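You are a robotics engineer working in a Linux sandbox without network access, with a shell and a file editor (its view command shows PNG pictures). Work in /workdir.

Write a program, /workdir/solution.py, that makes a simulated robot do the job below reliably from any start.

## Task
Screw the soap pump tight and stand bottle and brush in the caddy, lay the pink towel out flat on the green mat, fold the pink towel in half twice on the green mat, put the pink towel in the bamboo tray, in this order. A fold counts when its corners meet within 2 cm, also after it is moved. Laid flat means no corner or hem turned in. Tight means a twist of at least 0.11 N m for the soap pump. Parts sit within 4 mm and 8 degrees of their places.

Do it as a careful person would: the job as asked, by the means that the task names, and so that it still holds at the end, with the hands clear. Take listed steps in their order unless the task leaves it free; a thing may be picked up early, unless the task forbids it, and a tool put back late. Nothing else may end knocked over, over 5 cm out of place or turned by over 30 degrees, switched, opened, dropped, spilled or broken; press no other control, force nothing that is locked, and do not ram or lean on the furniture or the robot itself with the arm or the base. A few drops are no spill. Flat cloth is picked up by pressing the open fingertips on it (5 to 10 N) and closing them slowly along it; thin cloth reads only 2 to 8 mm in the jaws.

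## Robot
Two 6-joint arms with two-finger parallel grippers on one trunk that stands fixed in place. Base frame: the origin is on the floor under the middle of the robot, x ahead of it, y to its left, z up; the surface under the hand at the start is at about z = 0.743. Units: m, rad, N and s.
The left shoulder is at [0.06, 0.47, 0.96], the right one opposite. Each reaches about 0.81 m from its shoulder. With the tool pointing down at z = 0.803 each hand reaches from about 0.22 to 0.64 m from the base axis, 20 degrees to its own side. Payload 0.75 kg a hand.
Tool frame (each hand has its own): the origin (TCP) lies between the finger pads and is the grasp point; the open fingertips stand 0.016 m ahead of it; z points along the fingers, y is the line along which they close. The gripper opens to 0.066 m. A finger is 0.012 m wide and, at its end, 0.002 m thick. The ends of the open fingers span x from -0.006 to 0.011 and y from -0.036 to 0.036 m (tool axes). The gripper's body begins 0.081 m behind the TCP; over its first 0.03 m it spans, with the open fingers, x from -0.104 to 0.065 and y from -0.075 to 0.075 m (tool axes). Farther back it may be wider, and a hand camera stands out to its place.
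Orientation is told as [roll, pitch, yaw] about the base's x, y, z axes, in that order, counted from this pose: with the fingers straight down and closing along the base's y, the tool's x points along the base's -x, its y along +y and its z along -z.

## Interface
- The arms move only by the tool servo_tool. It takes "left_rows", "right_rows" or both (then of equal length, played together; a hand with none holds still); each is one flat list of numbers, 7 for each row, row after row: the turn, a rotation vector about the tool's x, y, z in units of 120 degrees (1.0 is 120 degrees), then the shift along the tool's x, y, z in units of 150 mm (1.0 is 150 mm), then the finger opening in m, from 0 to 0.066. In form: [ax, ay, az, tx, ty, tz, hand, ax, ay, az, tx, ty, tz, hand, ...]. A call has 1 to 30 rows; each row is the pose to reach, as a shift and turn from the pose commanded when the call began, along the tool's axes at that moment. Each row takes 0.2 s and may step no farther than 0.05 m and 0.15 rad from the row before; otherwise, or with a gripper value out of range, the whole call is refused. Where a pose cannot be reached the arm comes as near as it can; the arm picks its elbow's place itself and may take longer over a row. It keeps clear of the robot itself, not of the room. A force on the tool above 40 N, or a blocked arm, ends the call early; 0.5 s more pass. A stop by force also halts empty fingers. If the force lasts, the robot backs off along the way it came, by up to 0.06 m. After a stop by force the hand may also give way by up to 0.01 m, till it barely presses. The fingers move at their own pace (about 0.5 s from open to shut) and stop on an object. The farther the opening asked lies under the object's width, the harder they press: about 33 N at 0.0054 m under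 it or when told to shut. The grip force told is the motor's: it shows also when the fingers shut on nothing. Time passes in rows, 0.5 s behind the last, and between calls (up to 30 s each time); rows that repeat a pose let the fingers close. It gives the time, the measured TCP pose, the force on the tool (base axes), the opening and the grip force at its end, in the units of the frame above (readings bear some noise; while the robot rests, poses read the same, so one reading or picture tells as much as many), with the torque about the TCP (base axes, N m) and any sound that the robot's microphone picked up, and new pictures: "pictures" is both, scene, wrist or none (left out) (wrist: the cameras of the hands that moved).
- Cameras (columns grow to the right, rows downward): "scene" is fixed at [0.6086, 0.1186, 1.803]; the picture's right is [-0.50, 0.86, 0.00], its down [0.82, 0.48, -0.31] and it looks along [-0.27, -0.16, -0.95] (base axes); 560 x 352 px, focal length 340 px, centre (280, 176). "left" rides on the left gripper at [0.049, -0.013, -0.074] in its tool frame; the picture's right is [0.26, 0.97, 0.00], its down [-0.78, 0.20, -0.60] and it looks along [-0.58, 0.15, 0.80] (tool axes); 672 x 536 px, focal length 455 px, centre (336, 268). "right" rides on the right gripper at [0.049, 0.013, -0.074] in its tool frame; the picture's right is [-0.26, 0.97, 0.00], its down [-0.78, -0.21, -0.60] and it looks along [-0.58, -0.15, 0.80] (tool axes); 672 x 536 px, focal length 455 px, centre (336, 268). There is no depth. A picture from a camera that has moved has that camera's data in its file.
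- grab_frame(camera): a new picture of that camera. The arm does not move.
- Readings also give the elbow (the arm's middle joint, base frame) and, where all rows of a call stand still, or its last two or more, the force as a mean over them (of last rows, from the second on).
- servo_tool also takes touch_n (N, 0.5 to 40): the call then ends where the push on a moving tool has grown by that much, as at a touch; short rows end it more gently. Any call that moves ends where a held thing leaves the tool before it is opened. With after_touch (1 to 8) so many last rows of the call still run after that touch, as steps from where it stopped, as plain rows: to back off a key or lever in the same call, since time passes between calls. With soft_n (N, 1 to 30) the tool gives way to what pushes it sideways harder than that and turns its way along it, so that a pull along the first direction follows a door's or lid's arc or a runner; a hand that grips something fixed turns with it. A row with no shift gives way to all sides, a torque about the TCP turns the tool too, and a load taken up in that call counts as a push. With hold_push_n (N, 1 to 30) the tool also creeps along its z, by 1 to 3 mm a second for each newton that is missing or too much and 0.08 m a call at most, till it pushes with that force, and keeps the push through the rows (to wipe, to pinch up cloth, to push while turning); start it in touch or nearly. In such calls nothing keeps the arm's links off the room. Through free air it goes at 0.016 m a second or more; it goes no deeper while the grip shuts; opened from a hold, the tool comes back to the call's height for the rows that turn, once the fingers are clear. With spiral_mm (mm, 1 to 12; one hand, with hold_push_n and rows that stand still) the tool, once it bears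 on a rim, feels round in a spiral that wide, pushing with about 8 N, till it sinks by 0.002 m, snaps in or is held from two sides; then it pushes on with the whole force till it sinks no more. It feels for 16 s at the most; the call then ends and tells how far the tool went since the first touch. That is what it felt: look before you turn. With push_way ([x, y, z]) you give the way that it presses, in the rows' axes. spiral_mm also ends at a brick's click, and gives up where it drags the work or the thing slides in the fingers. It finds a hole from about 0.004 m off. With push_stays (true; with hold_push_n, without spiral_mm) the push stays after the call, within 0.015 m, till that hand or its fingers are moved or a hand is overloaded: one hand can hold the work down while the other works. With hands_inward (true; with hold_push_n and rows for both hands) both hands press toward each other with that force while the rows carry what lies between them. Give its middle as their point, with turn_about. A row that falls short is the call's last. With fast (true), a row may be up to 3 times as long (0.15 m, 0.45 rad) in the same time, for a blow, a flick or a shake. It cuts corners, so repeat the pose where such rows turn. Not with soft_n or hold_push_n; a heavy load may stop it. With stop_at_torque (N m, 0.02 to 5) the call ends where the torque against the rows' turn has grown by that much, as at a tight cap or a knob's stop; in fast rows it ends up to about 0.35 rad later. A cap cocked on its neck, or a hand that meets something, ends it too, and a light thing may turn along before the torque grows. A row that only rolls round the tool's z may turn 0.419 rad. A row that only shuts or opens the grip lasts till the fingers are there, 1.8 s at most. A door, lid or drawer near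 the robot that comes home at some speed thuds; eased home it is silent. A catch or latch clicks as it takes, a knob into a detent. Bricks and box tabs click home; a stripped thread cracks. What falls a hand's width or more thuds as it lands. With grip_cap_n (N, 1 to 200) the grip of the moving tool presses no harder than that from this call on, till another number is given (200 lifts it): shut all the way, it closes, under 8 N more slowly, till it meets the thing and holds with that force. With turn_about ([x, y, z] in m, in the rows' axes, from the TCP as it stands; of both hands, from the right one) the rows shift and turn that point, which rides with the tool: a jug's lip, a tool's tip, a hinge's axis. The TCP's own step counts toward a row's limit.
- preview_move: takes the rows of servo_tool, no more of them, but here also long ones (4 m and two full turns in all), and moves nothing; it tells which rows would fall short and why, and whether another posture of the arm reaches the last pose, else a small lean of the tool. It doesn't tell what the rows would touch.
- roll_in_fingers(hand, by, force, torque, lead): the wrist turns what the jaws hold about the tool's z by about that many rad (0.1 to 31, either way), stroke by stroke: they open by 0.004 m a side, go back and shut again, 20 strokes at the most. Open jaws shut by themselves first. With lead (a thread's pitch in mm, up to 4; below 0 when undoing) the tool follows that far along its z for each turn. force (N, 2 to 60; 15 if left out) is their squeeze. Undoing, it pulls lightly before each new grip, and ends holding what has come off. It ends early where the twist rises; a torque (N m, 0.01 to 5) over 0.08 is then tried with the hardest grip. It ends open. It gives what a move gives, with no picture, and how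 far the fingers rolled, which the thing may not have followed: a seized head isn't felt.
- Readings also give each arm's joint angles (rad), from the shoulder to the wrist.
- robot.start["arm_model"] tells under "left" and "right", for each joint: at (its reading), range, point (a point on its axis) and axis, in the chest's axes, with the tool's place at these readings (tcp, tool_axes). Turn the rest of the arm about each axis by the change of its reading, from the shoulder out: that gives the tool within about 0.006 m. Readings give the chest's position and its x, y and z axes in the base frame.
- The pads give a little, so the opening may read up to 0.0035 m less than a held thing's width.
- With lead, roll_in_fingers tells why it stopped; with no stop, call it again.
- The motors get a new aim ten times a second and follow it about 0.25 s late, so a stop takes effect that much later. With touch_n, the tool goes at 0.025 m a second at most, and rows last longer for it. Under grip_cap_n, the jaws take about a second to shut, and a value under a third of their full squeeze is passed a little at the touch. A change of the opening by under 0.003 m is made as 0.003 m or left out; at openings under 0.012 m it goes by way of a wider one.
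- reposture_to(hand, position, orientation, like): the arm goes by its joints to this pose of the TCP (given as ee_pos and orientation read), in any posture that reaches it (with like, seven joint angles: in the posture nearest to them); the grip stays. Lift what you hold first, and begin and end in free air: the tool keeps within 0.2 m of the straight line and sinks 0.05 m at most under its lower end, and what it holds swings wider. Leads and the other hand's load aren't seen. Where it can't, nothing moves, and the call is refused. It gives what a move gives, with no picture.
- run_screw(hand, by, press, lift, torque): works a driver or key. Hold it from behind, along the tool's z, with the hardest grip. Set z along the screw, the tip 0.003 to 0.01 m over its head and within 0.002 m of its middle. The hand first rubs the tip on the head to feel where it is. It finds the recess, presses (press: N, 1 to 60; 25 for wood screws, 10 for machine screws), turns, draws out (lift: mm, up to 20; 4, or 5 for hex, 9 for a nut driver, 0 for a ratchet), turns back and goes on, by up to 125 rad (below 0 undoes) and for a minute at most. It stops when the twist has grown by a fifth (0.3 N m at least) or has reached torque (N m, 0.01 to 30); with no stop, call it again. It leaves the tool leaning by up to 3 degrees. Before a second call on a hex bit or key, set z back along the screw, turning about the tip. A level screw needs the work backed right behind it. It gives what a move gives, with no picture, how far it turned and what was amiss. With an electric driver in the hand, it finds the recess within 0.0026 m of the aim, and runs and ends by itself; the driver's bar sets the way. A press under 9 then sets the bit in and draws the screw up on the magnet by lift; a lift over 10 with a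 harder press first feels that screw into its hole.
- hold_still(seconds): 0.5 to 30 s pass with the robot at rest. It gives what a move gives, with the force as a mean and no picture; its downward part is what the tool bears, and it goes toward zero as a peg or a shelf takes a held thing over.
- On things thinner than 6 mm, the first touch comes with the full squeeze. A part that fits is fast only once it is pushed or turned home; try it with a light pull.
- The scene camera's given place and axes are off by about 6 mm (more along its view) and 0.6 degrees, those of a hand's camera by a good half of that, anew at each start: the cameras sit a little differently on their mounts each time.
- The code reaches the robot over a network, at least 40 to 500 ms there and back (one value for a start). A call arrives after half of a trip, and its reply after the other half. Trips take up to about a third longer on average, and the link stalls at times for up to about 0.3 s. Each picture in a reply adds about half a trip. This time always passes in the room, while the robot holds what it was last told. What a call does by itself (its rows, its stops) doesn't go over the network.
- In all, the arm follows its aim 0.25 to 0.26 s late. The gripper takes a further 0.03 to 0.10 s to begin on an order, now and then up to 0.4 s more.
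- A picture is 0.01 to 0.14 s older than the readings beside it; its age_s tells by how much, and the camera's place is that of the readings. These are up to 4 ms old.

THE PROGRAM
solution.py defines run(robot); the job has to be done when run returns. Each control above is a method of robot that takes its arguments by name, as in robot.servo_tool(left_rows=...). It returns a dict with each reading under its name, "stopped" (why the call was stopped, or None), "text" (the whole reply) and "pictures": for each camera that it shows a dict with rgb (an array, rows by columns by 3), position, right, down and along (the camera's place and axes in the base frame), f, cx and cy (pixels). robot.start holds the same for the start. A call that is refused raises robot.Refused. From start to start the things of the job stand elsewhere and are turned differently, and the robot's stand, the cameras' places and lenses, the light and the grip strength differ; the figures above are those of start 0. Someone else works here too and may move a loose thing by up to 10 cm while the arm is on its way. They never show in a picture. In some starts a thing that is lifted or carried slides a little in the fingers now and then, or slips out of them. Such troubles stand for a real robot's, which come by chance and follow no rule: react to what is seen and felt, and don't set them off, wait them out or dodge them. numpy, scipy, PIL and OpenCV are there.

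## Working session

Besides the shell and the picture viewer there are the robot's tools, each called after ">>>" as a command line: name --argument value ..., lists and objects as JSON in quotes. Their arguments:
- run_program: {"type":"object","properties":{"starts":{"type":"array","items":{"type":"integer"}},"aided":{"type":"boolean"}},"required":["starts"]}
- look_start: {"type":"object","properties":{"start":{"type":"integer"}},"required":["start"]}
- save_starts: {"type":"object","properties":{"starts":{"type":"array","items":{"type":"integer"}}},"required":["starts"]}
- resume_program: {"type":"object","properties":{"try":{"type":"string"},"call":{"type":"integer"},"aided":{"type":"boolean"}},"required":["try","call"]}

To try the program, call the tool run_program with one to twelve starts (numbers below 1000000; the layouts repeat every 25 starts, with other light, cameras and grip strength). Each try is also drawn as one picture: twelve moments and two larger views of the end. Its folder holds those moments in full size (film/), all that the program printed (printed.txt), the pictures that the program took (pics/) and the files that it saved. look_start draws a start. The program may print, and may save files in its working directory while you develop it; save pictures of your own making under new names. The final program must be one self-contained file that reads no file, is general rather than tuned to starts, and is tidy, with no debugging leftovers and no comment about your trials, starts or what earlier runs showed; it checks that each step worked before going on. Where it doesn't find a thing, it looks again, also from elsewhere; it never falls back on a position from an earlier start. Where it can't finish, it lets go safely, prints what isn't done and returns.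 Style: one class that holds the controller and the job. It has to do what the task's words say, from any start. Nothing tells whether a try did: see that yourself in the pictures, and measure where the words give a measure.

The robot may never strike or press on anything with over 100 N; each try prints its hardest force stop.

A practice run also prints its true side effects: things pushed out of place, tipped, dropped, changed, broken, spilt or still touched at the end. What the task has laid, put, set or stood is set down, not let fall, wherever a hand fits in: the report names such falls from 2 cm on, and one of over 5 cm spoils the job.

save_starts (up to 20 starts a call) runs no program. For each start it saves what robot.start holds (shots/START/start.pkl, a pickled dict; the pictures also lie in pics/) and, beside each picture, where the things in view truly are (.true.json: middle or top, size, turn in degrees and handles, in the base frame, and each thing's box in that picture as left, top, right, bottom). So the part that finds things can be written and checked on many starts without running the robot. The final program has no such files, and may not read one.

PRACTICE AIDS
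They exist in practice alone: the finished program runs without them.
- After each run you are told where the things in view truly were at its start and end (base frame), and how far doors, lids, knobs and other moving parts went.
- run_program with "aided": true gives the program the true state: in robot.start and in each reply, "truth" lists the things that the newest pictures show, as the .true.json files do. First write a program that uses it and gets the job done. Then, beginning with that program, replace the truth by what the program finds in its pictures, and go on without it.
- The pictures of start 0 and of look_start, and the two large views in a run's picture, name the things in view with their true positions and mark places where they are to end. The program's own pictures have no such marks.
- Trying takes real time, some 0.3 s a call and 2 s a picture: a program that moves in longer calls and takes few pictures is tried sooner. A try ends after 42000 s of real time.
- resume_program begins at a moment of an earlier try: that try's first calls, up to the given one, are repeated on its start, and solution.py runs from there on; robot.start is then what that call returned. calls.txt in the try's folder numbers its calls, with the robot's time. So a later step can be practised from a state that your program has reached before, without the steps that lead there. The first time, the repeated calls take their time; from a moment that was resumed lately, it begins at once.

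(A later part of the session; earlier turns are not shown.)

>>> run_program --starts '[1100,1101,1102,1103,1104,1105,1106,1107,1108,1109,1110,1114]' --aided true

```text
start 1100: the program ran to its end; ended at 430 s after 345 calls; force stops 0; side effects: none; picture: runs/042_start1100/film.png
truly, at the start (base frame, m): stone caddy middle [0.323, 0.336, 0.757], turned -95.0 degrees; soap bottle middle [0.481, 0.389, 0.794], turned 145.0 degrees; nail brush middle [0.439, 0.316, 0.773], turned -94.0 degrees; soap pump middle [0.336, 0.429, 0.753], turned 58.0 degrees; pink towel middle [0.608, -0.288, 0.766], its own corners [[0.627, -0.371, 0.743], [0.671, -0.278, 0.743], [0.59, -0.146, 0.743], [0.65, -0.344, 0.805]], 20% lying open; green mat top [0.38, -0.005, 0.743], turned -90.0 degrees; towel tray top [0.37, -0.395, 0.746], turned -90.0 degrees; bamboo tray middle [0.37, -0.395, 0.751], turned -90.0 degrees
truly, at the end (base frame, m): stone caddy middle [0.323, 0.336, 0.757], turned -95.0 degrees; soap bottle middle [0.353, 0.334, 0.804], turned 37.0 degrees; nail brush middle [0.287, 0.339, 0.783], turned 50.0 degrees; soap pump middle [0.353, 0.328, 0.867], turned -2.0 degrees; pink towel middle [0.608, -0.288, 0.766], its own corners [[0.627, -0.371, 0.743], [0.671, -0.278, 0.743], [0.59, -0.146, 0.743], [0.65, -0.344, 0.805]], 20% lying open; green mat top [0.38, -0.005, 0.743], turned -90.0 degrees; towel tray top [0.37, -0.395, 0.746], turned -90.0 degrees; bamboo tray middle [0.37, -0.395, 0.751], turned -90.0 degrees
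[ 29.2 r  32] PLAN ['soap bottle carry', 'soap bottle with its pump seat', 'soap pump lay', 'soap pump seat']
[ 43.7 r  49] DROP soap bottle carry 7/22 [512.2, 257.3, 802.1]
[ 49.5 r  55] FELL [[0.516, 0.26, 0.797], 0, 129.0] width 21.2
[ 49.5 r  55] RETRY RuntimeError('the soap bottle slipped from the fingers') ['screw_on_pump', 'put_on_pump', 'fetch_bottle', 'put_down', 'carry', 'carry', 'check_hold']
Attempt 1 to screw the soap pump tight failed: the soap bottle slipped from the fingers.
[ 92.3 r 100] DROP soap pump lay 4/14 [321.6, 362.1, 810.0]
[ 99.9 r 109] FELL [[0.342, 0.366, 0.789], 93, 62.0] width 0.0
[ 99.9 r 109] RETRY RuntimeError('the soap pump slipped from the fingers') ['screw_on_pump', 'put_on_pump', 'set_upright', 'lay_outward', 'put_down', 'carry', 'carry', 'check_hold']
Attempt 2 to screw the soap pump tight failed: the soap pump slipped from the fingers.
[191.9 r 203] DROP soap pump seat 3/16 [397.9, 144.4, 758.0]
[196.3 r 209] FELL [[0.409, 0.148, 0.765], 0, 127.0] width 17.2
[196.3 r 209] RETRY RuntimeError('the soap pump slipped from the fingers') ['screw_on_pump', 'put_on_pump', 'seat', 'carry', 'carry', 'check_hold']
Attempt 3 to screw the soap pump tight failed: the soap pump slipped from the fingers.
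[333.1 r 367] DROP soap bottle with its pump seat 10/17 [337.3, 236.6, 791.0]
[338.8 r 373] FELL [[0.339, 0.24, 0.797], 0, 52.0] width 0.0
[338.8 r 373] RETRY RuntimeError('the soap bottle with its pump slipped from the fingers') ['stand_in_caddy', 'stand_in_caddy', 'seat', 'carry', 'carry', 'check_hold']
Attempt 1 to stand the bottle in the caddy failed: the soap bottle with its pump slipped from the fingers.
[378.6 r 413] IN soap bottle with its pump
[428.9 r 464] IN brush
[430.1 r 465] DONE

start 1101: the program ran to its end; ended at 475 s after 363 calls; force stops 0; side effects: none; picture: runs/042_start1101/film.png
truly, at the start (base frame, m): stone caddy middle [0.296, 0.326, 0.757], turned -91.0 degrees; soap bottle middle [0.643, 0.304, 0.794], turned 84.0 degrees; nail brush middle [0.384, 0.435, 0.773], turned -124.0 degrees; soap pump middle [0.527, 0.312, 0.753], turned -164.0 degrees; pink towel middle [0.669, -0.269, 0.766], its own corners [[0.662, -0.347, 0.743], [0.741, -0.283, 0.743], [0.706, -0.124, 0.743], [0.702, -0.325, 0.813]], 20% lying open; green mat top [0.38, -0.005, 0.743], turned -90.0 degrees; towel tray top [0.37, -0.395, 0.746], turned -90.0 degrees; teal t-shirt middle [0.437, 0.72, 0.742], its own corners (two of the hem, then the upper outer ends) [[0.205, 0.553, 0.742], [0.205, 0.886, 0.742], [0.551, 0.972, 0.743], [0.551, 0.467, 0.743]], the middle of its top edge [0.639, 0.72, 0.742], 100% lying open; bamboo tray middle [0.37, -0.395, 0.751], turned -90.0 degrees
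truly, at the end (base frame, m): stone caddy middle [0.296, 0.326, 0.757], turned -91.0 degrees; soap bottle middle [0.327, 0.326, 0.804], turned -26.0 degrees; nail brush middle [0.26, 0.326, 0.783], turned -108.0 degrees; soap pump middle [0.326, 0.321, 0.867], turned -7.0 degrees; pink towel middle [0.669, -0.269, 0.766], its own corners [[0.662, -0.347, 0.743], [0.741, -0.283, 0.743], [0.706, -0.124, 0.743], [0.702, -0.325, 0.813]], 20% lying open; green mat top [0.38, -0.005, 0.743], turned -90.0 degrees; towel tray top [0.37, -0.395, 0.746], turned -90.0 degrees; bamboo tray middle [0.37, -0.395, 0.751], turned -90.0 degrees
[ 31.8 r  34] PLAN ['soap bottle with its pump seat', 'soap pump lay']
[ 73.2 r  80] DROP soap pump lay 31/47 [402.5, 213.6, 777.1]
[ 84.0 r  93] FELL [[0.415, 0.232, 0.757], 104, 93.0] width 30.8
[ 84.0 r  93] RETRY RuntimeError('the way of the soap pump was blocked') ['screw_on_pump', 'put_on_pump', 'set_upright', 'lay_outward', 'put_down', 'carry', 'carry']
Attempt 1 to screw the soap pump tight failed: the way of the soap pump was blocked.
[330.7 r 377] DROP soap bottle with its pump seat 12/16 [319.8, 292.7, 790.9]
[337.0 r 384] FELL [[0.321, 0.214, 0.768], 89, -3.0] width 0.0
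[337.0 r 384] RETRY RuntimeError('the soap bottle with its pump slipped from the fingers') ['stand_in_caddy', 'stand_in_caddy', 'seat', 'carry', 'carry', 'check_hold']
Attempt 1 to stand the bottle in the caddy failed: the soap bottle with its pump slipped from the fingers.
[431.4 r 480] IN soap bottle with its pump
[473.7 r 522] IN brush
[475.0 r 523] DONE

start 1102: the program ran to its end; ended at 614 s after 509 calls; force stops 0; side effects: none; picture: runs/042_start1102/film.png
truly, at the start (base frame, m): stone caddy middle [0.318, 0.327, 0.757], turned -92.0 degrees; soap bottle middle [0.471, 0.311, 0.794], turned -99.0 degrees; nail brush middle [0.373, 0.416, 0.773], turned 129.0 degrees; soap pump middle [0.564, 0.314, 0.753], turned -39.0 degrees; pink towel middle [0.623, -0.268, 0.765], its own corners [[0.632, -0.345, 0.743], [0.689, -0.262, 0.743], [0.626, -0.123, 0.743], [0.663, -0.326, 0.806]], 21% lying open; green mat top [0.38, -0.005, 0.743], turned -90.0 degrees; towel tray top [0.37, -0.395, 0.746], turned -90.0 degrees
truly, at the end (base frame, m): stone caddy middle [0.318, 0.327, 0.757], turned -92.0 degrees; soap bottle middle [0.348, 0.326, 0.804], turned 154.0 degrees; nail brush middle [0.351, 0.17, 0.762], turned 43.0 degrees; soap pump middle [0.347, 0.32, 0.867], turned -8.0 degrees; pink towel middle [0.623, -0.268, 0.765], its own corners [[0.632, -0.345, 0.743], [0.689, -0.262, 0.743], [0.626, -0.123, 0.743], [0.663, -0.326, 0.806]], 21% lying open; green mat top [0.38, -0.005, 0.743], turned -90.0 degrees; towel tray top [0.37, -0.395, 0.746], turned -90.0 degrees; teal t-shirt middle [0.436, 0.72, 0.742], its own corners (two of the hem, then the upper outer ends) [[0.205, 0.553, 0.742], [0.205, 0.886,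 0.742], [0.551, 0.972, 0.743], [0.551, 0.468, 0.743]], the middle of its top edge [0.639, 0.72, 0.742], 100% lying open; bamboo tray middle [0.37, -0.395, 0.751], turned -90.0 degrees
L [[0.406, 0.143, 0.765], 0, 99.0] width 29.8
[165.7 r 174] RETRY RuntimeError('the way of the soap pump was blocked') ['screw_on_pump', 'put_on_pump', 'seat', 'carry', 'carry']
Attempt 2 to screw the soap pump tight failed: the way of the soap pump was blocked.
[314.6 r 355] DROP soap bottle with its pump seat 3/17 [319.3, 91.3, 758.1]
[319.0 r 360] FELL [[0.316, 0.093, 0.797], 0, -153.0] width 17.5
[319.0 r 360] RETRY RuntimeError('the soap bottle with its pump slipped from the fingers') ['stand_in_caddy', 'stand_in_caddy', 'seat', 'carry', 'carry', 'check_hold']
Attempt 1 to stand the bottle in the caddy failed: the soap bottle with its pump slipped from the fingers.
[359.1 r 402] IN soap bottle with its pump
[374.2 r 415] DROP brush seat 7/14 [283.3, 402.9, 790.0]
[381.4 r 421] FELL [[0.313, 0.467, 0.759], 90, 159.0] width 0.0
[381.4 r 421] RETRY RuntimeError('the brush slipped from the fingers') ['stand_in_caddy', 'stand_in_caddy', 'seat', 'carry', 'carry', 'check_hold']
Attempt 1 to stand the brush in the caddy failed: the brush slipped from the fingers.
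[440.4 r 474] RETRY RuntimeError('the brush was not found') ['stand_in_caddy', 'stand_in_caddy', 'set_upright', 'locate']
Attempt 2 to stand the brush in the caddy failed: the brush was not found.
[467.3 r 501] RETRY RuntimeError('the brush was not found') ['stand_in_caddy', 'stand_in_caddy', 'set_upright', 'locate']
Attempt 3 to stand the brush in the caddy failed: the brush was not found.
[493.7 r 525] RETRY RuntimeError('the brush was not found') ['stand_in_caddy', 'stand_in_caddy', 'set_upright', 'locate']
Attempt 4 to stand the brush in the caddy failed: the brush was not found.
[520.5 r 551] RETRY RuntimeError('the brush was not found') ['stand_in_caddy', 'stand_in_caddy', 'set_upright', 'locate']
Attempt 5 to stand the brush in the caddy failed: the brush was not found.
[547.4 r 576] RETRY RuntimeError('the brush was not found') ['stand_in_caddy', 'stand_in_caddy', 'set_upright', 'locate']
Attempt 6 to stand the brush in the caddy failed: the brush was not found.
[574.6 r 600] RETRY RuntimeError('the brush was not found') ['stand_in_caddy', 'stand_in_caddy', 'set_upright', 'locate']
Attempt 7 to stand the brush in the caddy failed: the brush was not found.
[602.8 r 627] RETRY RuntimeError('the brush was not found') ['stand_in_caddy', 'stand_in_caddy', 'set_upright', 'locate']
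Attempt 8 to stand the brush in the caddy failed: the brush was not found.
[604.5 r 628] FAILED 8 attempts have failed

start 1103: the program ran to its end; ended at 266 s after 197 calls; force stops 0; side effects: none; picture: runs/042_start1103/film.png
truly, at the start (base frame, m): stone caddy middle [0.351, 0.332, 0.757], turned -110.0 degrees; soap bottle middle [0.636, 0.335, 0.794], turned -66.0 degrees; nail brush middle [0.465, 0.317, 0.773], turned 95.0 degrees; soap pump middle [0.538, 0.422, 0.753], turned -82.0 degrees; pink towel middle [0.644, -0.282, 0.765], its own corners [[0.685, -0.366, 0.743], [0.707, -0.256, 0.743], [0.628, -0.141, 0.743], [0.688, -0.354, 0.796]], 21% lying open; green mat top [0.43, -0.005, 0.743], turned -90.0 degrees; towel tray top [0.42, -0.395, 0.746], turned -90.0 degrees; bamboo tray middle [0.42, -0.395, 0.751], turned -90.0 degrees
truly, at the end (base frame, m): stone caddy middle [0.351, 0.332, 0.757], turned -110.0 degrees; soap bottle middle [0.306, 0.035, 0.797], turned 20.0 degrees; nail brush middle [0.465, 0.317, 0.773], turned 95.0 degrees; soap pump middle [0.297, 0.092, 0.764], turned 67.0 degrees; pink towel middle [0.644, -0.282, 0.765], its own corners [[0.685, -0.366, 0.743], [0.707, -0.256, 0.743], [0.628, -0.141, 0.743], [0.688, -0.354, 0.796]], 21% lying open; green mat top [0.43, -0.005, 0.743], turned -90.0 degrees; towel tray top [0.42, -0.395, 0.746], turned -90.0 degrees; bamboo tray middle [0.42, -0.395, 0.751], turned -90.0 degrees; teal t-shirt middle [0.486, 0.72, 0.742], its own corners (two of the hem, then the upper outer ends) [[0.255, 0.553, 0.742], [0.255, 0.886, 0.742], [0.601, 0.972, 0.743], [0.601, 0.468, 0.743]], the middle of its top edge [0.689, 0.72, 0.742], 100% lying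 open
[ 31.1 r  38] PLAN ['soap bottle carry', 'soap pump seat']
[ 49.7 r  59] DROP soap bottle carry 3/22 [587.2, 295.4, 758.1]
[ 54.5 r  66] FELL [[0.594, 0.294, 0.795], 0, -59.0] width 46.8
[ 54.5 r  66] RETRY RuntimeError('the way of the soap bottle was blocked') ['screw_on_pump', 'put_on_pump', 'fetch_bottle', 'put_down', 'carry', 'carry']
Attempt 1 to screw the soap pump tight failed: the way of the soap bottle was blocked.
[203.3 r 222] DROP soap pump seat 12/16 [297.8, 95.2, 871.6]
[209.7 r 232] FELL [[0.297, 0.092, 0.764], 0, 67.0] width 0.0
[209.7 r 232] RETRY RuntimeError('the soap pump slipped from the fingers') ['screw_on_pump', 'put_on_pump', 'seat', 'carry', 'carry', 'check_hold']
Attempt 2 to screw the soap pump tight failed: the soap pump slipped from the fingers.
[227.4 r 249] RETRY RuntimeError('there is no room to hold the soap pump') ['screw_on_pump', 'put_on_pump', 'take', '<lambda>', 'collar_grip']
Attempt 3 to screw the soap pump tight failed: there is no room to hold the soap pump.
[233.2 r 256] RETRY RuntimeError('there is no room to hold the soap pump') ['screw_on_pump', 'put_on_pump', 'take', '<lambda>', 'collar_grip']
Attempt 4 to screw the soap pump tight failed: there is no room to hold the soap pump.
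[238.6 r 262] RETRY RuntimeError('there is no room to hold the soap pump') ['screw_on_pump', 'put_on_pump', 'take', '<lambda>', 'collar_grip']
Attempt 5 to screw the soap pump tight failed: there is no room to hold the soap pump.
[243.9 r 268] RETRY RuntimeError('there is no room to hold the soap pump') ['screw_on_pump', 'put_on_pump', 'take', '<lambda>', 'collar_grip']
Attempt 6 to screw the soap pump tight failed: there is no room to hold the soap pump.
[249.5 r 274] RETRY RuntimeError('there is no room to hold the soap pump') ['screw_on_pump', 'put_on_pump', 'take', '<lambda>', 'collar_grip']
Attempt 7 to screw the soap pump tight failed: there is no room to hold the soap pump.
[255.0 r 280] RETRY RuntimeError('there is no room to hold the soap pump') ['screw_on_pump', 'put_on_pump', 'take', '<lambda>', 'collar_grip']
Attempt 8 to screw the soap pump tight failed: there is no room to hold the soap pump.
[257.7 r 282] FAILED 8 attempts have failed

start 1104: the program ran to its end; ended at 442 s after 318 calls; force stops 1, the hardest at 40 N; side effects: none; picture: runs/042_start1104/film.png
truly, at the start (base frame, m): stone caddy middle [0.452, 0.424, 0.757], turned -177.0 degrees; soap bottle middle [0.387, 0.31, 0.794], turned -93.0 degrees; nail brush middle [0.651, 0.266, 0.773], turned -64.0 degrees; soap pump middle [0.63, 0.415, 0.753], turned -33.0 degrees; pink towel middle [0.634, -0.274, 0.769], its own corners [[0.619, -0.348, 0.742], [0.701, -0.29, 0.743], [0.667, -0.14, 0.743], [0.673, -0.275, 0.807]], 18% lying open; green mat top [0.43, -0.005, 0.743], turned -90.0 degrees; towel tray top [0.42, -0.395, 0.746], turned -90.0 degrees; teal t-shirt middle [0.486, 0.72, 0.742], its own corners (two of the hem, then the upper outer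 ends) [[0.255, 0.553, 0.742], [0.255, 0.886, 0.742], [0.601, 0.972, 0.743], [0.601, 0.468, 0.743]], the middle of its top edge [0.689, 0.72, 0.742], 100% lying open; bamboo tray middle [0.42, -0.395, 0.751], turned -90.0 degrees
truly, at the end (base frame, m): stone caddy middle [0.452, 0.424, 0.757], turned -177.0 degrees; soap bottle middle [0.453, 0.394, 0.804], turned -98.0 degrees; nail brush middle [0.451, 0.459, 0.783], turned -108.0 degrees; soap pump middle [0.458, 0.394, 0.867], turned 92.0 degrees; pink towel middle [0.634, -0.274, 0.769], its own corners [[0.619, -0.348, 0.742], [0.701, -0.29, 0.743], [0.667, -0.14, 0.743], [0.673, -0.275, 0.807]], 18% lying open; green mat top [0.43, -0.005, 0.743], turned -90.0 degrees; towel tray top [0.42, -0.395, 0.746], turned -90.0 degrees; teal t-shirt middle [0.486, 0.72, 0.742], its own corners (two of the hem, then the upper outer ends) [[0.255, 0.553, 0.742], [0.255, 0.886, 0.742], [0.601, 0.972, 0.743], [0.601, 0.468, 0.743]], the middle of its top edge [0.689, 0.72, 0.742], 100% lying open; bamboo tray middle [0.42, -0.395, 0.751], turned -90.0 degrees
[ 35.2 r  36] PLAN ['brush seat', 'soap bottle carry', 'soap bottle with its pump seat', 'soap pump lay']
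[ 54.8 r  57] DROP soap bottle carry 2/15 [378.3, 264.7, 758.2]
[ 59.6 r  64] FELL [[0.372, 0.271, 0.796], 4, -101.0] width 47.8
[ 59.6 r  64] RETRY RuntimeError('the way of the soap bottle was blocked') ['screw_on_pump', 'put_on_pump', 'fetch_bottle', 'put_down', 'carry', 'carry']
Attempt 1 to screw the soap pump tight failed: the way of the soap bottle was blocked.
A hand met something and was stopped after 69 s.
[ 98.6 r 102] DROP soap pump lay 15/18 [384.4, 201.0, 777.0]
[105.8 r 111] FELL [[0.401, 0.194, 0.757], 104, -7.0] width 30.8
[105.8 r 111] RETRY RuntimeError('the way of the soap pump was blocked') ['screw_on_pump', 'put_on_pump', 'set_upright', 'lay_outward', 'put_down', 'carry', 'carry']
Attempt 2 to screw the soap pump tight failed: the way of the soap pump was blocked.
[299.4 r 331] DROP soap bottle with its pump seat 4/19 [336.4, 112.5, 758.2]
[304.5 r 336] FELL [[0.334, 0.12, 0.797], 1, -123.0] width 17.2
[304.5 r 336] RETRY RuntimeError('the soap bottle with its pump slipped from the fingers') ['stand_in_caddy', 'stand_in_caddy', 'seat', 'carry', 'carry', 'check_hold']
Attempt 1 to stand the bottle in the caddy failed: the soap bottle with its pump slipped from the fingers.
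[352.5 r 382] IN soap bottle with its pump
[372.5 r 398] DROP brush seat 14/17 [506.8, 483.1, 790.7]
[380.3 r 409] FELL [[0.505, 0.49, 0.773], 0, -104.0] width 0.0
[380.3 r 409] RETRY RuntimeError('the brush slipped from the fingers') ['stand_in_caddy', 'stand_in_caddy', 'seat', 'carry', 'carry', 'check_hold']
Attempt 1 to stand the brush in the caddy failed: the brush slipped from the fingers.
[440.2 r 470] IN brush
[441.9 r 471] DONE

start 1105: the program ran to its end; ended at 483 s after 387 calls; force stops 0; side effects: none; picture: runs/042_start1105/film.png
truly, at the start (base frame, m): stone caddy middle [0.284, 0.33, 0.757], turned -97.0 degrees; soap bottle middle [0.413, 0.376, 0.794], turned -164.0 degrees; nail brush middle [0.353, 0.48, 0.773], turned -92.0 degrees; soap pump middle [0.51, 0.29, 0.753], turned 64.0 degrees; pink towel middle [0.632, -0.25, 0.767], its own corners [[0.628, -0.329, 0.743], [0.698, -0.251, 0.743], [0.63, -0.104, 0.744], [0.694, -0.275, 0.799]], 20% lying open; green mat top [0.38, -0.005, 0.743], turned -90.0 degrees; towel tray top [0.37, -0.395, 0.746], turned -90.0 degrees
truly, at the end (base frame, m): stone caddy middle [0.285, 0.33, 0.757], turned -97.0 degrees; soap bottle middle [0.315, 0.326, 0.804], turned 113.0 degrees; nail brush middle [0.249, 0.334, 0.783], turned 161.0 degrees; soap pump middle [0.314, 0.331, 0.867], turned -172.0 degrees; pink towel middle [0.632, -0.25, 0.767], its own corners [[0.628, -0.329, 0.743], [0.698, -0.251, 0.743], [0.63, -0.104, 0.744], [0.694, -0.275, 0.799]], 20% lying open; green mat top [0.38, -0.005, 0.743], turned -90.0 degrees; towel tray top [0.37, -0.395, 0.746], turned -90.0 degrees; bamboo tray middle [0.37, -0.395, 0.751], turned -90.0 degrees
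[ 29.2 r  36] PLAN ['brush seat', 'soap pump seat', 'soap pump stand']
[ 91.7 r 106] DROP soap pump stand 7/14 [396.4, 146.6, 777.6]
[ 98.7 r 113] FELL [[0.427, 0.121, 0.759], 104, -79.0] width 0.0
[100.6 r 114] RETRY RuntimeError('the soap pump slipped from the fingers') ['screw_on_pump', 'put_on_pump', 'set_upright', 'stand_up', 'set_down', 'check_hold']
Attempt 1 to screw the soap pump tight failed: the soap pump slipped from the fingers.
[177.5 r 195] DROP soap pump seat 3/16 [400.5, 146.3, 758.0]
[181.8 r 202] FELL [[0.406, 0.15, 0.765], 0, -174.0] width 16.6
[181.8 r 202] RETRY RuntimeError('the soap pump slipped from the fingers') ['screw_on_pump', 'put_on_pump', 'seat', 'carry', 'carry', 'check_hold']
Attempt 2 to screw the soap pump tight failed: the soap pump slipped from the fingers.
[360.7 r 424] IN soap bottle with its pump
[376.9 r 438] DROP brush seat 6/19 [392.5, 369.7, 832.3]
[381.7 r 443] FELL [[0.402, 0.459, 0.759], 90, 179.0] width 0.0
[381.7 r 443] RETRY RuntimeError('the brush slipped from the fingers') ['stand_in_caddy', 'stand_in_caddy', 'seat', 'carry', 'carry', 'check_hold']
Attempt 1 to stand the brush in the caddy failed: the brush slipped from the fingers.
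[481.8 r 536] IN brush
[483.0 r 537] DONE

start 1106: the program ran to its end; ended at 325 s after 221 calls; force stops 0; side effects: none; picture: runs/042_start1106/film.png
truly, at the start (base frame, m): stone caddy middle [0.283, 0.34, 0.757], turned -65.0 degrees; soap bottle middle [0.561, 0.325, 0.794], turned -143.0 degrees; nail brush middle [0.466, 0.305, 0.773], turned 9.0 degrees; soap pump middle [0.465, 0.382, 0.753], turned -140.0 degrees; pink towel middle [0.605, -0.322, 0.765], its own corners [[0.577, -0.397, 0.743], [0.674, -0.341, 0.743], [0.676, -0.194, 0.743], [0.582, -0.399, 0.8]], 20% lying open; green mat top [0.38, -0.005, 0.743], turned -90.0 degrees; towel tray top [0.37, -0.395, 0.746], turned -90.0 degrees; bamboo tray middle [0.37, -0.395, 0.751], turned -90.0 degrees
truly, at the end (base frame, m): stone caddy middle [0.283, 0.34, 0.757], turned -65.0 degrees; soap bottle middle [0.307, 0.031, 0.797], turned 173.0 degrees; nail brush middle [0.466, 0.305, 0.773], turned 9.0 degrees; soap pump middle [0.303, 0.087, 0.764], turned 69.0 degrees; pink towel middle [0.605, -0.322, 0.765], its own corners [[0.577, -0.397, 0.743], [0.674, -0.341, 0.743], [0.676, -0.194, 0.743], [0.582, -0.399, 0.8]], 20% lying open; green mat top [0.38, -0.005, 0.743], turned -90.0 degrees; towel tray top [0.37, -0.395, 0.746], turned -90.0 degrees; bamboo tray middle [0.37, -0.395, 0.751], turned -90.0 degrees; teal t-shirt middle [0.437, 0.72, 0.742], its own corners (two of the hem, then the upper outer ends) [[0.205, 0.553, 0.742], [0.205, 0.886, 0.742], [0.551, 0.972, 0.743], [0.551, 0.467, 0.743]], the middle of its top edge [0.639, 0.72, 0.742], 100% lying open
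[ 31.8 r  34] PLAN ['soap pump seat', 'soap pump stand']
[138.5 r 142] DROP soap pump stand 10/14 [423.0, 129.5, 773.8]
[146.4 r 151] FELL [[0.429, 0.13, 0.769], 25, 112.0] width 19.0
[150.0 r 155] RETRY RuntimeError('the soap pump slipped from the fingers') ['screw_on_pump', 'put_on_pump', 'set_upright', 'stand_up', 'set_down', 'check_hold']
Attempt 1 to screw the soap pump tight failed: the soap pump slipped from the fingers.
[246.2 r 249] DROP soap pump seat 17/21 [301.9, 86.6, 871.5]
[255.0 r 261] FELL [[0.303, 0.087, 0.764], 0, 69.0] width 0.0
[255.0 r 261] RETRY RuntimeError('the soap pump slipped from the fingers') ['screw_on_pump', 'put_on_pump', 'seat', 'carry', 'carry', 'check_hold']
Attempt 2 to screw the soap pump tight failed: the soap pump slipped from the fingers.
[283.4 r 286] RETRY RuntimeError('there is no room to hold the soap pump') ['screw_on_pump', 'put_on_pump', 'take', '<lambda>', 'collar_grip']
Attempt 3 to screw the soap pump tight failed: there is no room to hold the soap pump.
[289.4 r 292] RETRY RuntimeError('there is no room to hold the soap pump') ['screw_on_pump', 'put_on_pump', 'take', '<lambda>', 'collar_grip']
Attempt 4 to screw the soap pump tight failed: there is no room to hold the soap pump.
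[295.3 r 298] RETRY RuntimeError('there is no room to hold the soap pump') ['screw_on_pump', 'put_on_pump', 'take', '<lambda>', 'collar_grip']
Attempt 5 to screw the soap pump tight failed: there is no room to hold the soap pump.
[301.4 r 304] RETRY RuntimeError('there is no room to hold the soap pump') ['screw_on_pump', 'put_on_pump', 'take', '<lambda>', 'collar_grip']
Attempt 6 to screw the soap pump tight failed: there is no room to hold the soap pump.
[307.3 r 309] RETRY RuntimeError('there is no room to hold the soap pump') ['screw_on_pump', 'put_on_pump', 'take', '<lambda>', 'collar_grip']
Attempt 7 to screw the soap pump tight failed: there is no room to hold the soap pump.
[313.3 r 315] RETRY RuntimeError('there is no room to hold the soap pump') ['screw_on_pump', 'put_on_pump', 'take', '<lambda>', 'collar_grip']
Attempt 8 to screw the soap pump tight failed: there is no room to hold the soap pump.
[316.1 r 317] FAILED 8 attempts have failed

start 1107: the program ran to its end; ended at 325 s after 226 calls; force stops 0; side effects: none; picture: runs/042_start1107/film.png
truly, at the start (base frame, m): stone caddy middle [0.318, 0.373, 0.757], turned -94.0 degrees; soap bottle middle [0.557, 0.359, 0.794], turned -137.0 degrees; nail brush middle [0.5, 0.467, 0.773], turned -123.0 degrees; soap pump middle [0.278, 0.465, 0.753], turned -59.0 degrees; pink towel middle [0.621, -0.244, 0.769], its own corners [[0.607, -0.316, 0.743], [0.688, -0.258, 0.743], [0.65, -0.104, 0.743], [0.645, -0.299, 0.805]], 19% lying open; green mat top [0.38, 0.045, 0.743], turned -90.0 degrees; towel tray top [0.37, -0.345, 0.746], turned -90.0 degrees; bamboo tray middle [0.37, -0.345, 0.751], turned -90.0 degrees
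truly, at the end (base frame, m): stone caddy middle [0.319, 0.373, 0.757], turned -94.0 degrees; soap bottle middle [0.349, 0.371, 0.804], turned 111.0 degrees; nail brush middle [0.283, 0.374, 0.783], turned -129.0 degrees; soap pump middle [0.349, 0.365, 0.867], turned -5.0 degrees; pink towel middle [0.621, -0.244, 0.769], its own corners [[0.607, -0.316, 0.743], [0.688, -0.258, 0.743], [0.65, -0.104, 0.743], [0.645, -0.299, 0.805]], 19% lying open; green mat top [0.38, 0.045, 0.743], turned -90.0 degrees; towel tray top [0.37, -0.345, 0.746], turned -90.0 degrees; bamboo tray middle [0.37, -0.345, 0.751], turned -90.0 degrees
[ 33.3 r  35] PLAN ['soap pump stand']
[104.0 r 106] DROP soap pump stand 10/14 [423.8, 127.8, 773.8]
[111.2 r 114] FELL [[0.436, 0.127, 0.765], 1, 73.0] width 18.9
[114.9 r 118] RETRY RuntimeError('the soap pump slipped from the fingers') ['screw_on_pump', 'put_on_pump', 'set_upright', 'stand_up', 'set_down', 'check_hold']
Attempt 1 to screw the soap pump tight failed: the soap pump slipped from the fingers.
[276.5 r 305] IN soap bottle with its pump
[323.0 r 348] IN brush
[324.5 r 349] DONE

start 1108: the program ran to its end; ended at 642 s after 539 calls; force stops 0; side effects: none; picture: runs/042_start1108/film.png
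truly, at the start (base frame, m): stone caddy middle [0.291, 0.32, 0.757], turned -91.0 degrees; soap bottle middle [0.432, 0.364, 0.794], turned 61.0 degrees; nail brush middle [0.235, 0.408, 0.773], turned -165.0 degrees; soap pump middle [0.649, 0.261, 0.753], turned 78.0 degrees; pink towel middle [0.618, -0.274, 0.768], its own corners [[0.625, -0.35, 0.743], [0.683, -0.265, 0.743], [0.605, -0.134, 0.743], [0.668, -0.305, 0.811]], 18% lying open; green mat top [0.38, -0.005, 0.743], turned -90.0 degrees; towel tray top [0.37, -0.395, 0.746], turned -90.0 degrees; bamboo tray middle [0.37, -0.395, 0.751], turned -90.0 degrees
truly, at the end (base frame, m): stone caddy middle [0.291, 0.32, 0.757], turned -91.0 degrees; soap bottle middle [0.322, 0.319, 0.804], turned 130.0 degrees; nail brush middle [0.207, 0.377, 0.759], turned 87.0 degrees; soap pump middle [0.319, 0.324, 0.867], turned -155.0 degrees; pink towel middle [0.618, -0.274, 0.768], its own corners [[0.625, -0.35, 0.743], [0.683, -0.265, 0.743], [0.605, -0.134, 0.743], [0.668, -0.305, 0.811]], 18% lying open; green mat top [0.38, -0.005, 0.743], turned -90.0 degrees; towel tray top [0.37, -0.395, 0.746], turned -90.0 degrees; teal t-shirt middle [0.436, 0.72, 0.742], its own corners (two of the hem, then the upper outer ends) [[0.205, 0.553, 0.742], [0.205, 0.886, 0.742], [0.551, 0.972, 0.743], [0.551, 0.468, 0.743]], the middle of its top edge [0.639, 0.72, 0.742], 100% lying open; bamboo tray middle [0.37, -0.395, 0.751], turned -90.0 degrees
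ght failed: the soap bottle slipped from the fingers.
[204.5 r 209] DROP soap pump stand 9/14 [414.1, 134.2, 773.9]
[212.0 r 216] FELL [[0.447, 0.106, 0.76], 105, -85.0] width 0.0
[213.6 r 217] RETRY RuntimeError('the soap pump slipped from the fingers') ['screw_on_pump', 'put_on_pump', 'set_upright', 'stand_up', 'set_down', 'check_hold']
Attempt 3 to screw the soap pump tight failed: the soap pump slipped from the fingers.
[235.8 r 243] RETRY RuntimeError('the soap pump could not be approached') ['screw_on_pump', 'put_on_pump', 'set_upright', 'lay_outward', 'take']
Attempt 4 to screw the soap pump tight failed: the soap pump could not be approached.
[445.6 r 467] IN soap bottle with its pump
[457.4 r 478] RETRY RuntimeError('the brush is not between the fingers') ['stand_in_caddy', 'stand_in_caddy', 'take', 'close_on']
Attempt 1 to stand the brush in the caddy failed: the brush is not between the fingers.
[478.5 r 496] DROP brush seat 5/11 [253.0, 390.1, 881.9]
[484.4 r 501] FELL [[0.207, 0.377, 0.759], 90, 87.0] width 0.0
[484.4 r 501] RETRY RuntimeError('the brush slipped from the fingers') ['stand_in_caddy', 'stand_in_caddy', 'seat', 'carry', 'carry', 'check_hold']
Attempt 2 to stand the brush in the caddy failed: the brush slipped from the fingers.
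[507.6 r 522] RETRY RuntimeError('the brush was not found') ['stand_in_caddy', 'stand_in_caddy', 'set_upright', 'locate']
Attempt 3 to stand the brush in the caddy failed: the brush was not found.
[531.3 r 544] RETRY RuntimeError('the brush was not found') ['stand_in_caddy', 'stand_in_caddy', 'set_upright', 'locate']
Attempt 4 to stand the brush in the caddy failed: the brush was not found.
[557.5 r 567] RETRY RuntimeError('the brush was not found') ['stand_in_caddy', 'stand_in_caddy', 'set_upright', 'locate']
Attempt 5 to stand the brush in the caddy failed: the brush was not found.
[581.1 r 589] RETRY RuntimeError('the brush was not found') ['stand_in_caddy', 'stand_in_caddy', 'set_upright', 'locate']
Attempt 6 to stand the brush in the caddy failed: the brush was not found.
[605.0 r 611] RETRY RuntimeError('the brush was not found') ['stand_in_caddy', 'stand_in_caddy', 'set_upright', 'locate']
Attempt 7 to stand the brush in the caddy failed: the brush was not found.
[630.9 r 635] RETRY RuntimeError('the brush was not found') ['stand_in_caddy', 'stand_in_caddy', 'set_upright', 'locate']
Attempt 8 to stand the brush in the caddy failed: the brush was not found.
[632.7 r 637] FAILED 8 attempts have failed

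start 1109: the program ran to its end; ended at 643 s after 423 calls; force stops 2, the hardest at 48 N; side effects: none; picture: runs/042_start1109/film.png
truly, at the start (base frame, m): stone caddy middle [0.294, 0.362, 0.757], turned -110.0 degrees; soap bottle middle [0.428, 0.371, 0.794], turned -100.0 degrees; nail brush middle [0.642, 0.382, 0.773], turned -155.0 degrees; soap pump middle [0.524, 0.304, 0.753], turned 122.0 degrees; pink towel middle [0.593, -0.274, 0.765], its own corners [[0.622, -0.346, 0.743], [0.662, -0.252, 0.743], [0.585, -0.125, 0.743], [0.643, -0.32, 0.799]], 21% lying open; green mat top [0.38, -0.005, 0.743], turned -90.0 degrees; towel tray top [0.37, -0.395, 0.746], turned -90.0 degrees; bamboo tray middle [0.37, -0.395, 0.751], turned -90.0 degrees
truly, at the end (base frame, m): stone caddy middle [0.294, 0.362, 0.757], turned -110.0 degrees; soap bottle middle [0.324, 0.264, 0.796], turned 165.0 degrees; nail brush middle [0.642, 0.382, 0.773], turned -155.0 degrees; soap pump middle [0.324, 0.266, 0.859], turned 6.0 degrees; pink towel middle [0.593, -0.274, 0.765], its own corners [[0.622, -0.346, 0.743], [0.662, -0.252, 0.743], [0.585, -0.125, 0.743], [0.643, -0.32, 0.799]], 21% lying open; green mat top [0.38, -0.005, 0.743], turned -90.0 degrees; towel tray top [0.37, -0.395, 0.746], turned -90.0 degrees; teal t-shirt middle [0.436, 0.72, 0.742], its own corners (two of the hem, then the upper outer ends) [[0.205, 0.553, 0.742], [0.205, 0.886, 0.742], [0.551, 0.972, 0.743], [0.551, 0.468, 0.743]], the middle of its top edge [0.639, 0.72, 0.742], 100% lying open; bamboo tray middle [0.37, -0.395, 0.751], turned -90.0 degrees
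.4, 773.3]
[159.7 r 162] FELL [[0.462, 0.107, 0.759], 105, -57.0] width 0.0
A hand met something and was stopped after 164 s.
[164.1 r 165] RETRY RuntimeError('the soap pump slipped from the fingers') ['screw_on_pump', 'put_on_pump', 'set_upright', 'stand_up', 'set_down', 'check_hold']
Attempt 3 to screw the soap pump tight failed: the soap pump slipped from the fingers.
[389.3 r 407] DROP soap bottle with its pump seat 11/18 [323.1, 255.9, 791.0]
[396.5 r 415] FELL [[0.324, 0.264, 0.796], 7, 165.0] width 0.0
[396.5 r 415] RETRY RuntimeError('the soap bottle with its pump slipped from the fingers') ['stand_in_caddy', 'stand_in_caddy', 'seat', 'carry', 'carry', 'check_hold']
Attempt 1 to stand the bottle in the caddy failed: the soap bottle with its pump slipped from the fingers.
[430.5 r 441] RETRY RuntimeError('the soap bottle with its pump was not found') ['stand_in_caddy', 'stand_in_caddy', 'set_upright', 'locate']
Attempt 2 to stand the bottle in the caddy failed: the soap bottle with its pump was not found.
[462.1 r 467] RETRY RuntimeError('the soap bottle with its pump was not found') ['stand_in_caddy', 'stand_in_caddy', 'set_upright', 'locate']
Attempt 3 to stand the bottle in the caddy failed: the soap bottle with its pump was not found.
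[497.2 r 497] RETRY RuntimeError('the soap bottle with its pump was not found') ['stand_in_caddy', 'stand_in_caddy', 'set_upright', 'locate']
Attempt 4 to stand the bottle in the caddy failed: the soap bottle with its pump was not found.
[532.6 r 524] RETRY RuntimeError('the soap bottle with its pump was not found') ['stand_in_caddy', 'stand_in_caddy', 'set_upright', 'locate']
Attempt 5 to stand the bottle in the caddy failed: the soap bottle with its pump was not found.
[564.8 r 551] RETRY RuntimeError('the soap bottle with its pump was not found') ['stand_in_caddy', 'stand_in_caddy', 'set_upright', 'locate']
Attempt 6 to stand the bottle in the caddy failed: the soap bottle with its pump was not found.
[596.8 r 577] RETRY RuntimeError('the soap bottle with its pump was not found') ['stand_in_caddy', 'stand_in_caddy', 'set_upright', 'locate']
Attempt 7 to stand the bottle in the caddy failed: the soap bottle with its pump was not found.
[628.7 r 603] RETRY RuntimeError('the soap bottle with its pump was not found') ['stand_in_caddy', 'stand_in_caddy', 'set_upright', 'locate']
Attempt 8 to stand the bottle in the caddy failed: the soap bottle with its pump was not found.
[631.6 r 605] FAILED 8 attempts have failed

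start 1110: the program ran to its end; ended at 357 s after 280 calls; force stops 0; side effects: none; picture: runs/042_start1110/film.png
truly, at the start (base frame, m): stone caddy middle [0.296, 0.337, 0.757], turned -92.0 degrees; soap bottle middle [0.631, 0.277, 0.794], turned -26.0 degrees; nail brush middle [0.258, 0.416, 0.773], turned -39.0 degrees; soap pump middle [0.398, 0.43, 0.753], turned -7.0 degrees; pink towel middle [0.569, -0.306, 0.768], its own corners [[0.572, -0.383, 0.743], [0.639, -0.308, 0.743], [0.582, -0.166, 0.743], [0.482, -0.275, 0.816]], 19% lying open; green mat top [0.38, -0.005, 0.743], turned -90.0 degrees; towel tray top [0.37, -0.395, 0.746], turned -90.0 degrees
truly, at the end (base frame, m): stone caddy middle [0.297, 0.337, 0.757], turned -92.0 degrees; soap bottle middle [0.327, 0.336, 0.804], turned -129.0 degrees; nail brush middle [0.261, 0.338, 0.783], turned 46.0 degrees; soap pump middle [0.327, 0.33, 0.867], turned -3.0 degrees; pink towel middle [0.569, -0.306, 0.768], its own corners [[0.572, -0.383, 0.743], [0.639, -0.308, 0.743], [0.582, -0.166, 0.743], [0.482, -0.275, 0.816]], 19% lying open; green mat top [0.38, -0.005, 0.743], turned -90.0 degrees; towel tray top [0.37, -0.395, 0.746], turned -90.0 degrees; bamboo tray middle [0.37, -0.395, 0.751], turned -90.0 degrees
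[ 29.2 r  33] PLAN ['soap bottle carry', 'soap pump seat']
[ 45.8 r  50] DROP soap bottle carry 4/20 [560.5, 226.5, 758.2]
[ 50.2 r  56] FELL [[0.565, 0.225, 0.797], 0, -35.0] width 48.0
[ 50.2 r  56] RETRY RuntimeError('the way of the soap bottle was blocked') ['screw_on_pump', 'put_on_pump', 'fetch_bottle', 'put_down', 'carry', 'carry']
Attempt 1 to screw the soap pump tight failed: the way of the soap bottle was blocked.
[141.4 r 149] DROP soap pump seat 10/16 [298.9, 115.4, 857.0]
[147.2 r 157] FELL [[0.307, 0.117, 0.764], 0, 77.0] width 0.0
[147.2 r 157] RETRY RuntimeError('the soap pump slipped from the fingers') ['screw_on_pump', 'put_on_pump', 'seat', 'carry', 'carry', 'check_hold']
Attempt 2 to screw the soap pump tight failed: the soap pump slipped from the fingers.
[312.1 r 342] IN soap bottle with its pump
[355.4 r 387] IN brush
[356.6 r 387] DONE

start 1114: the program ran to its end; ended at 329 s after 243 calls; force stops 1, the hardest at 47 N; side effects: none; picture: runs/042_start1114/film.png
truly, at the start (base frame, m): stone caddy middle [0.34, 0.373, 0.757], turned -91.0 degrees; soap bottle middle [0.708, 0.299, 0.794], turned -145.0 degrees; nail brush middle [0.279, 0.478, 0.773], turned -62.0 degrees; soap pump middle [0.469, 0.407, 0.753], turned -52.0 degrees; pink towel middle [0.629, -0.246, 0.768], its own corners [[0.637, -0.324, 0.743], [0.69, -0.237, 0.743], [0.624, -0.107, 0.744], [0.676, -0.242, 0.811]], 18% lying open; green mat top [0.43, 0.045, 0.743], turned -90.0 degrees; towel tray top [0.42, -0.345, 0.746], turned -90.0 degrees; bamboo tray middle [0.42, -0.345, 0.751], turned -90.0 degrees
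truly, at the end (base frame, m): stone caddy middle [0.34, 0.373, 0.757], turned -91.0 degrees; soap bottle middle [0.37, 0.372, 0.804], turned 107.0 degrees; nail brush middle [0.305, 0.372, 0.783], turned -56.0 degrees; soap pump middle [0.37, 0.366, 0.867], turned -2.0 degrees; pink towel middle [0.629, -0.246, 0.768], its own corners [[0.637, -0.324, 0.743], [0.69, -0.237, 0.743], [0.624, -0.107, 0.744], [0.676, -0.242, 0.811]], 18% lying open; green mat top [0.43, 0.045, 0.743], turned -90.0 degrees; towel tray top [0.42, -0.345, 0.746], turned -90.0 degrees; bamboo tray middle [0.42, -0.345, 0.751], turned -90.0 degrees
[ 30.8 r  33] PLAN ['soap bottle carry']
[ 49.0 r  52] DROP soap bottle carry 5/23 [616.0, 241.1, 758.2]
[ 54.5 r  60] FELL [[0.621, 0.236, 0.797], 3, -158.0] width 47.1
[ 54.5 r  60] RETRY RuntimeError('the way of the soap bottle was blocked') ['screw_on_pump', 'put_on_pump', 'fetch_bottle', 'put_down', 'carry', 'carry']
Attempt 1 to screw the soap pump tight failed: the way of the soap bottle was blocked.
A hand met something and was stopped after 64 s.
[283.0 r 326] IN soap bottle with its pump
[327.6 r 368] IN brush
[328.9 r 369] DONE
```

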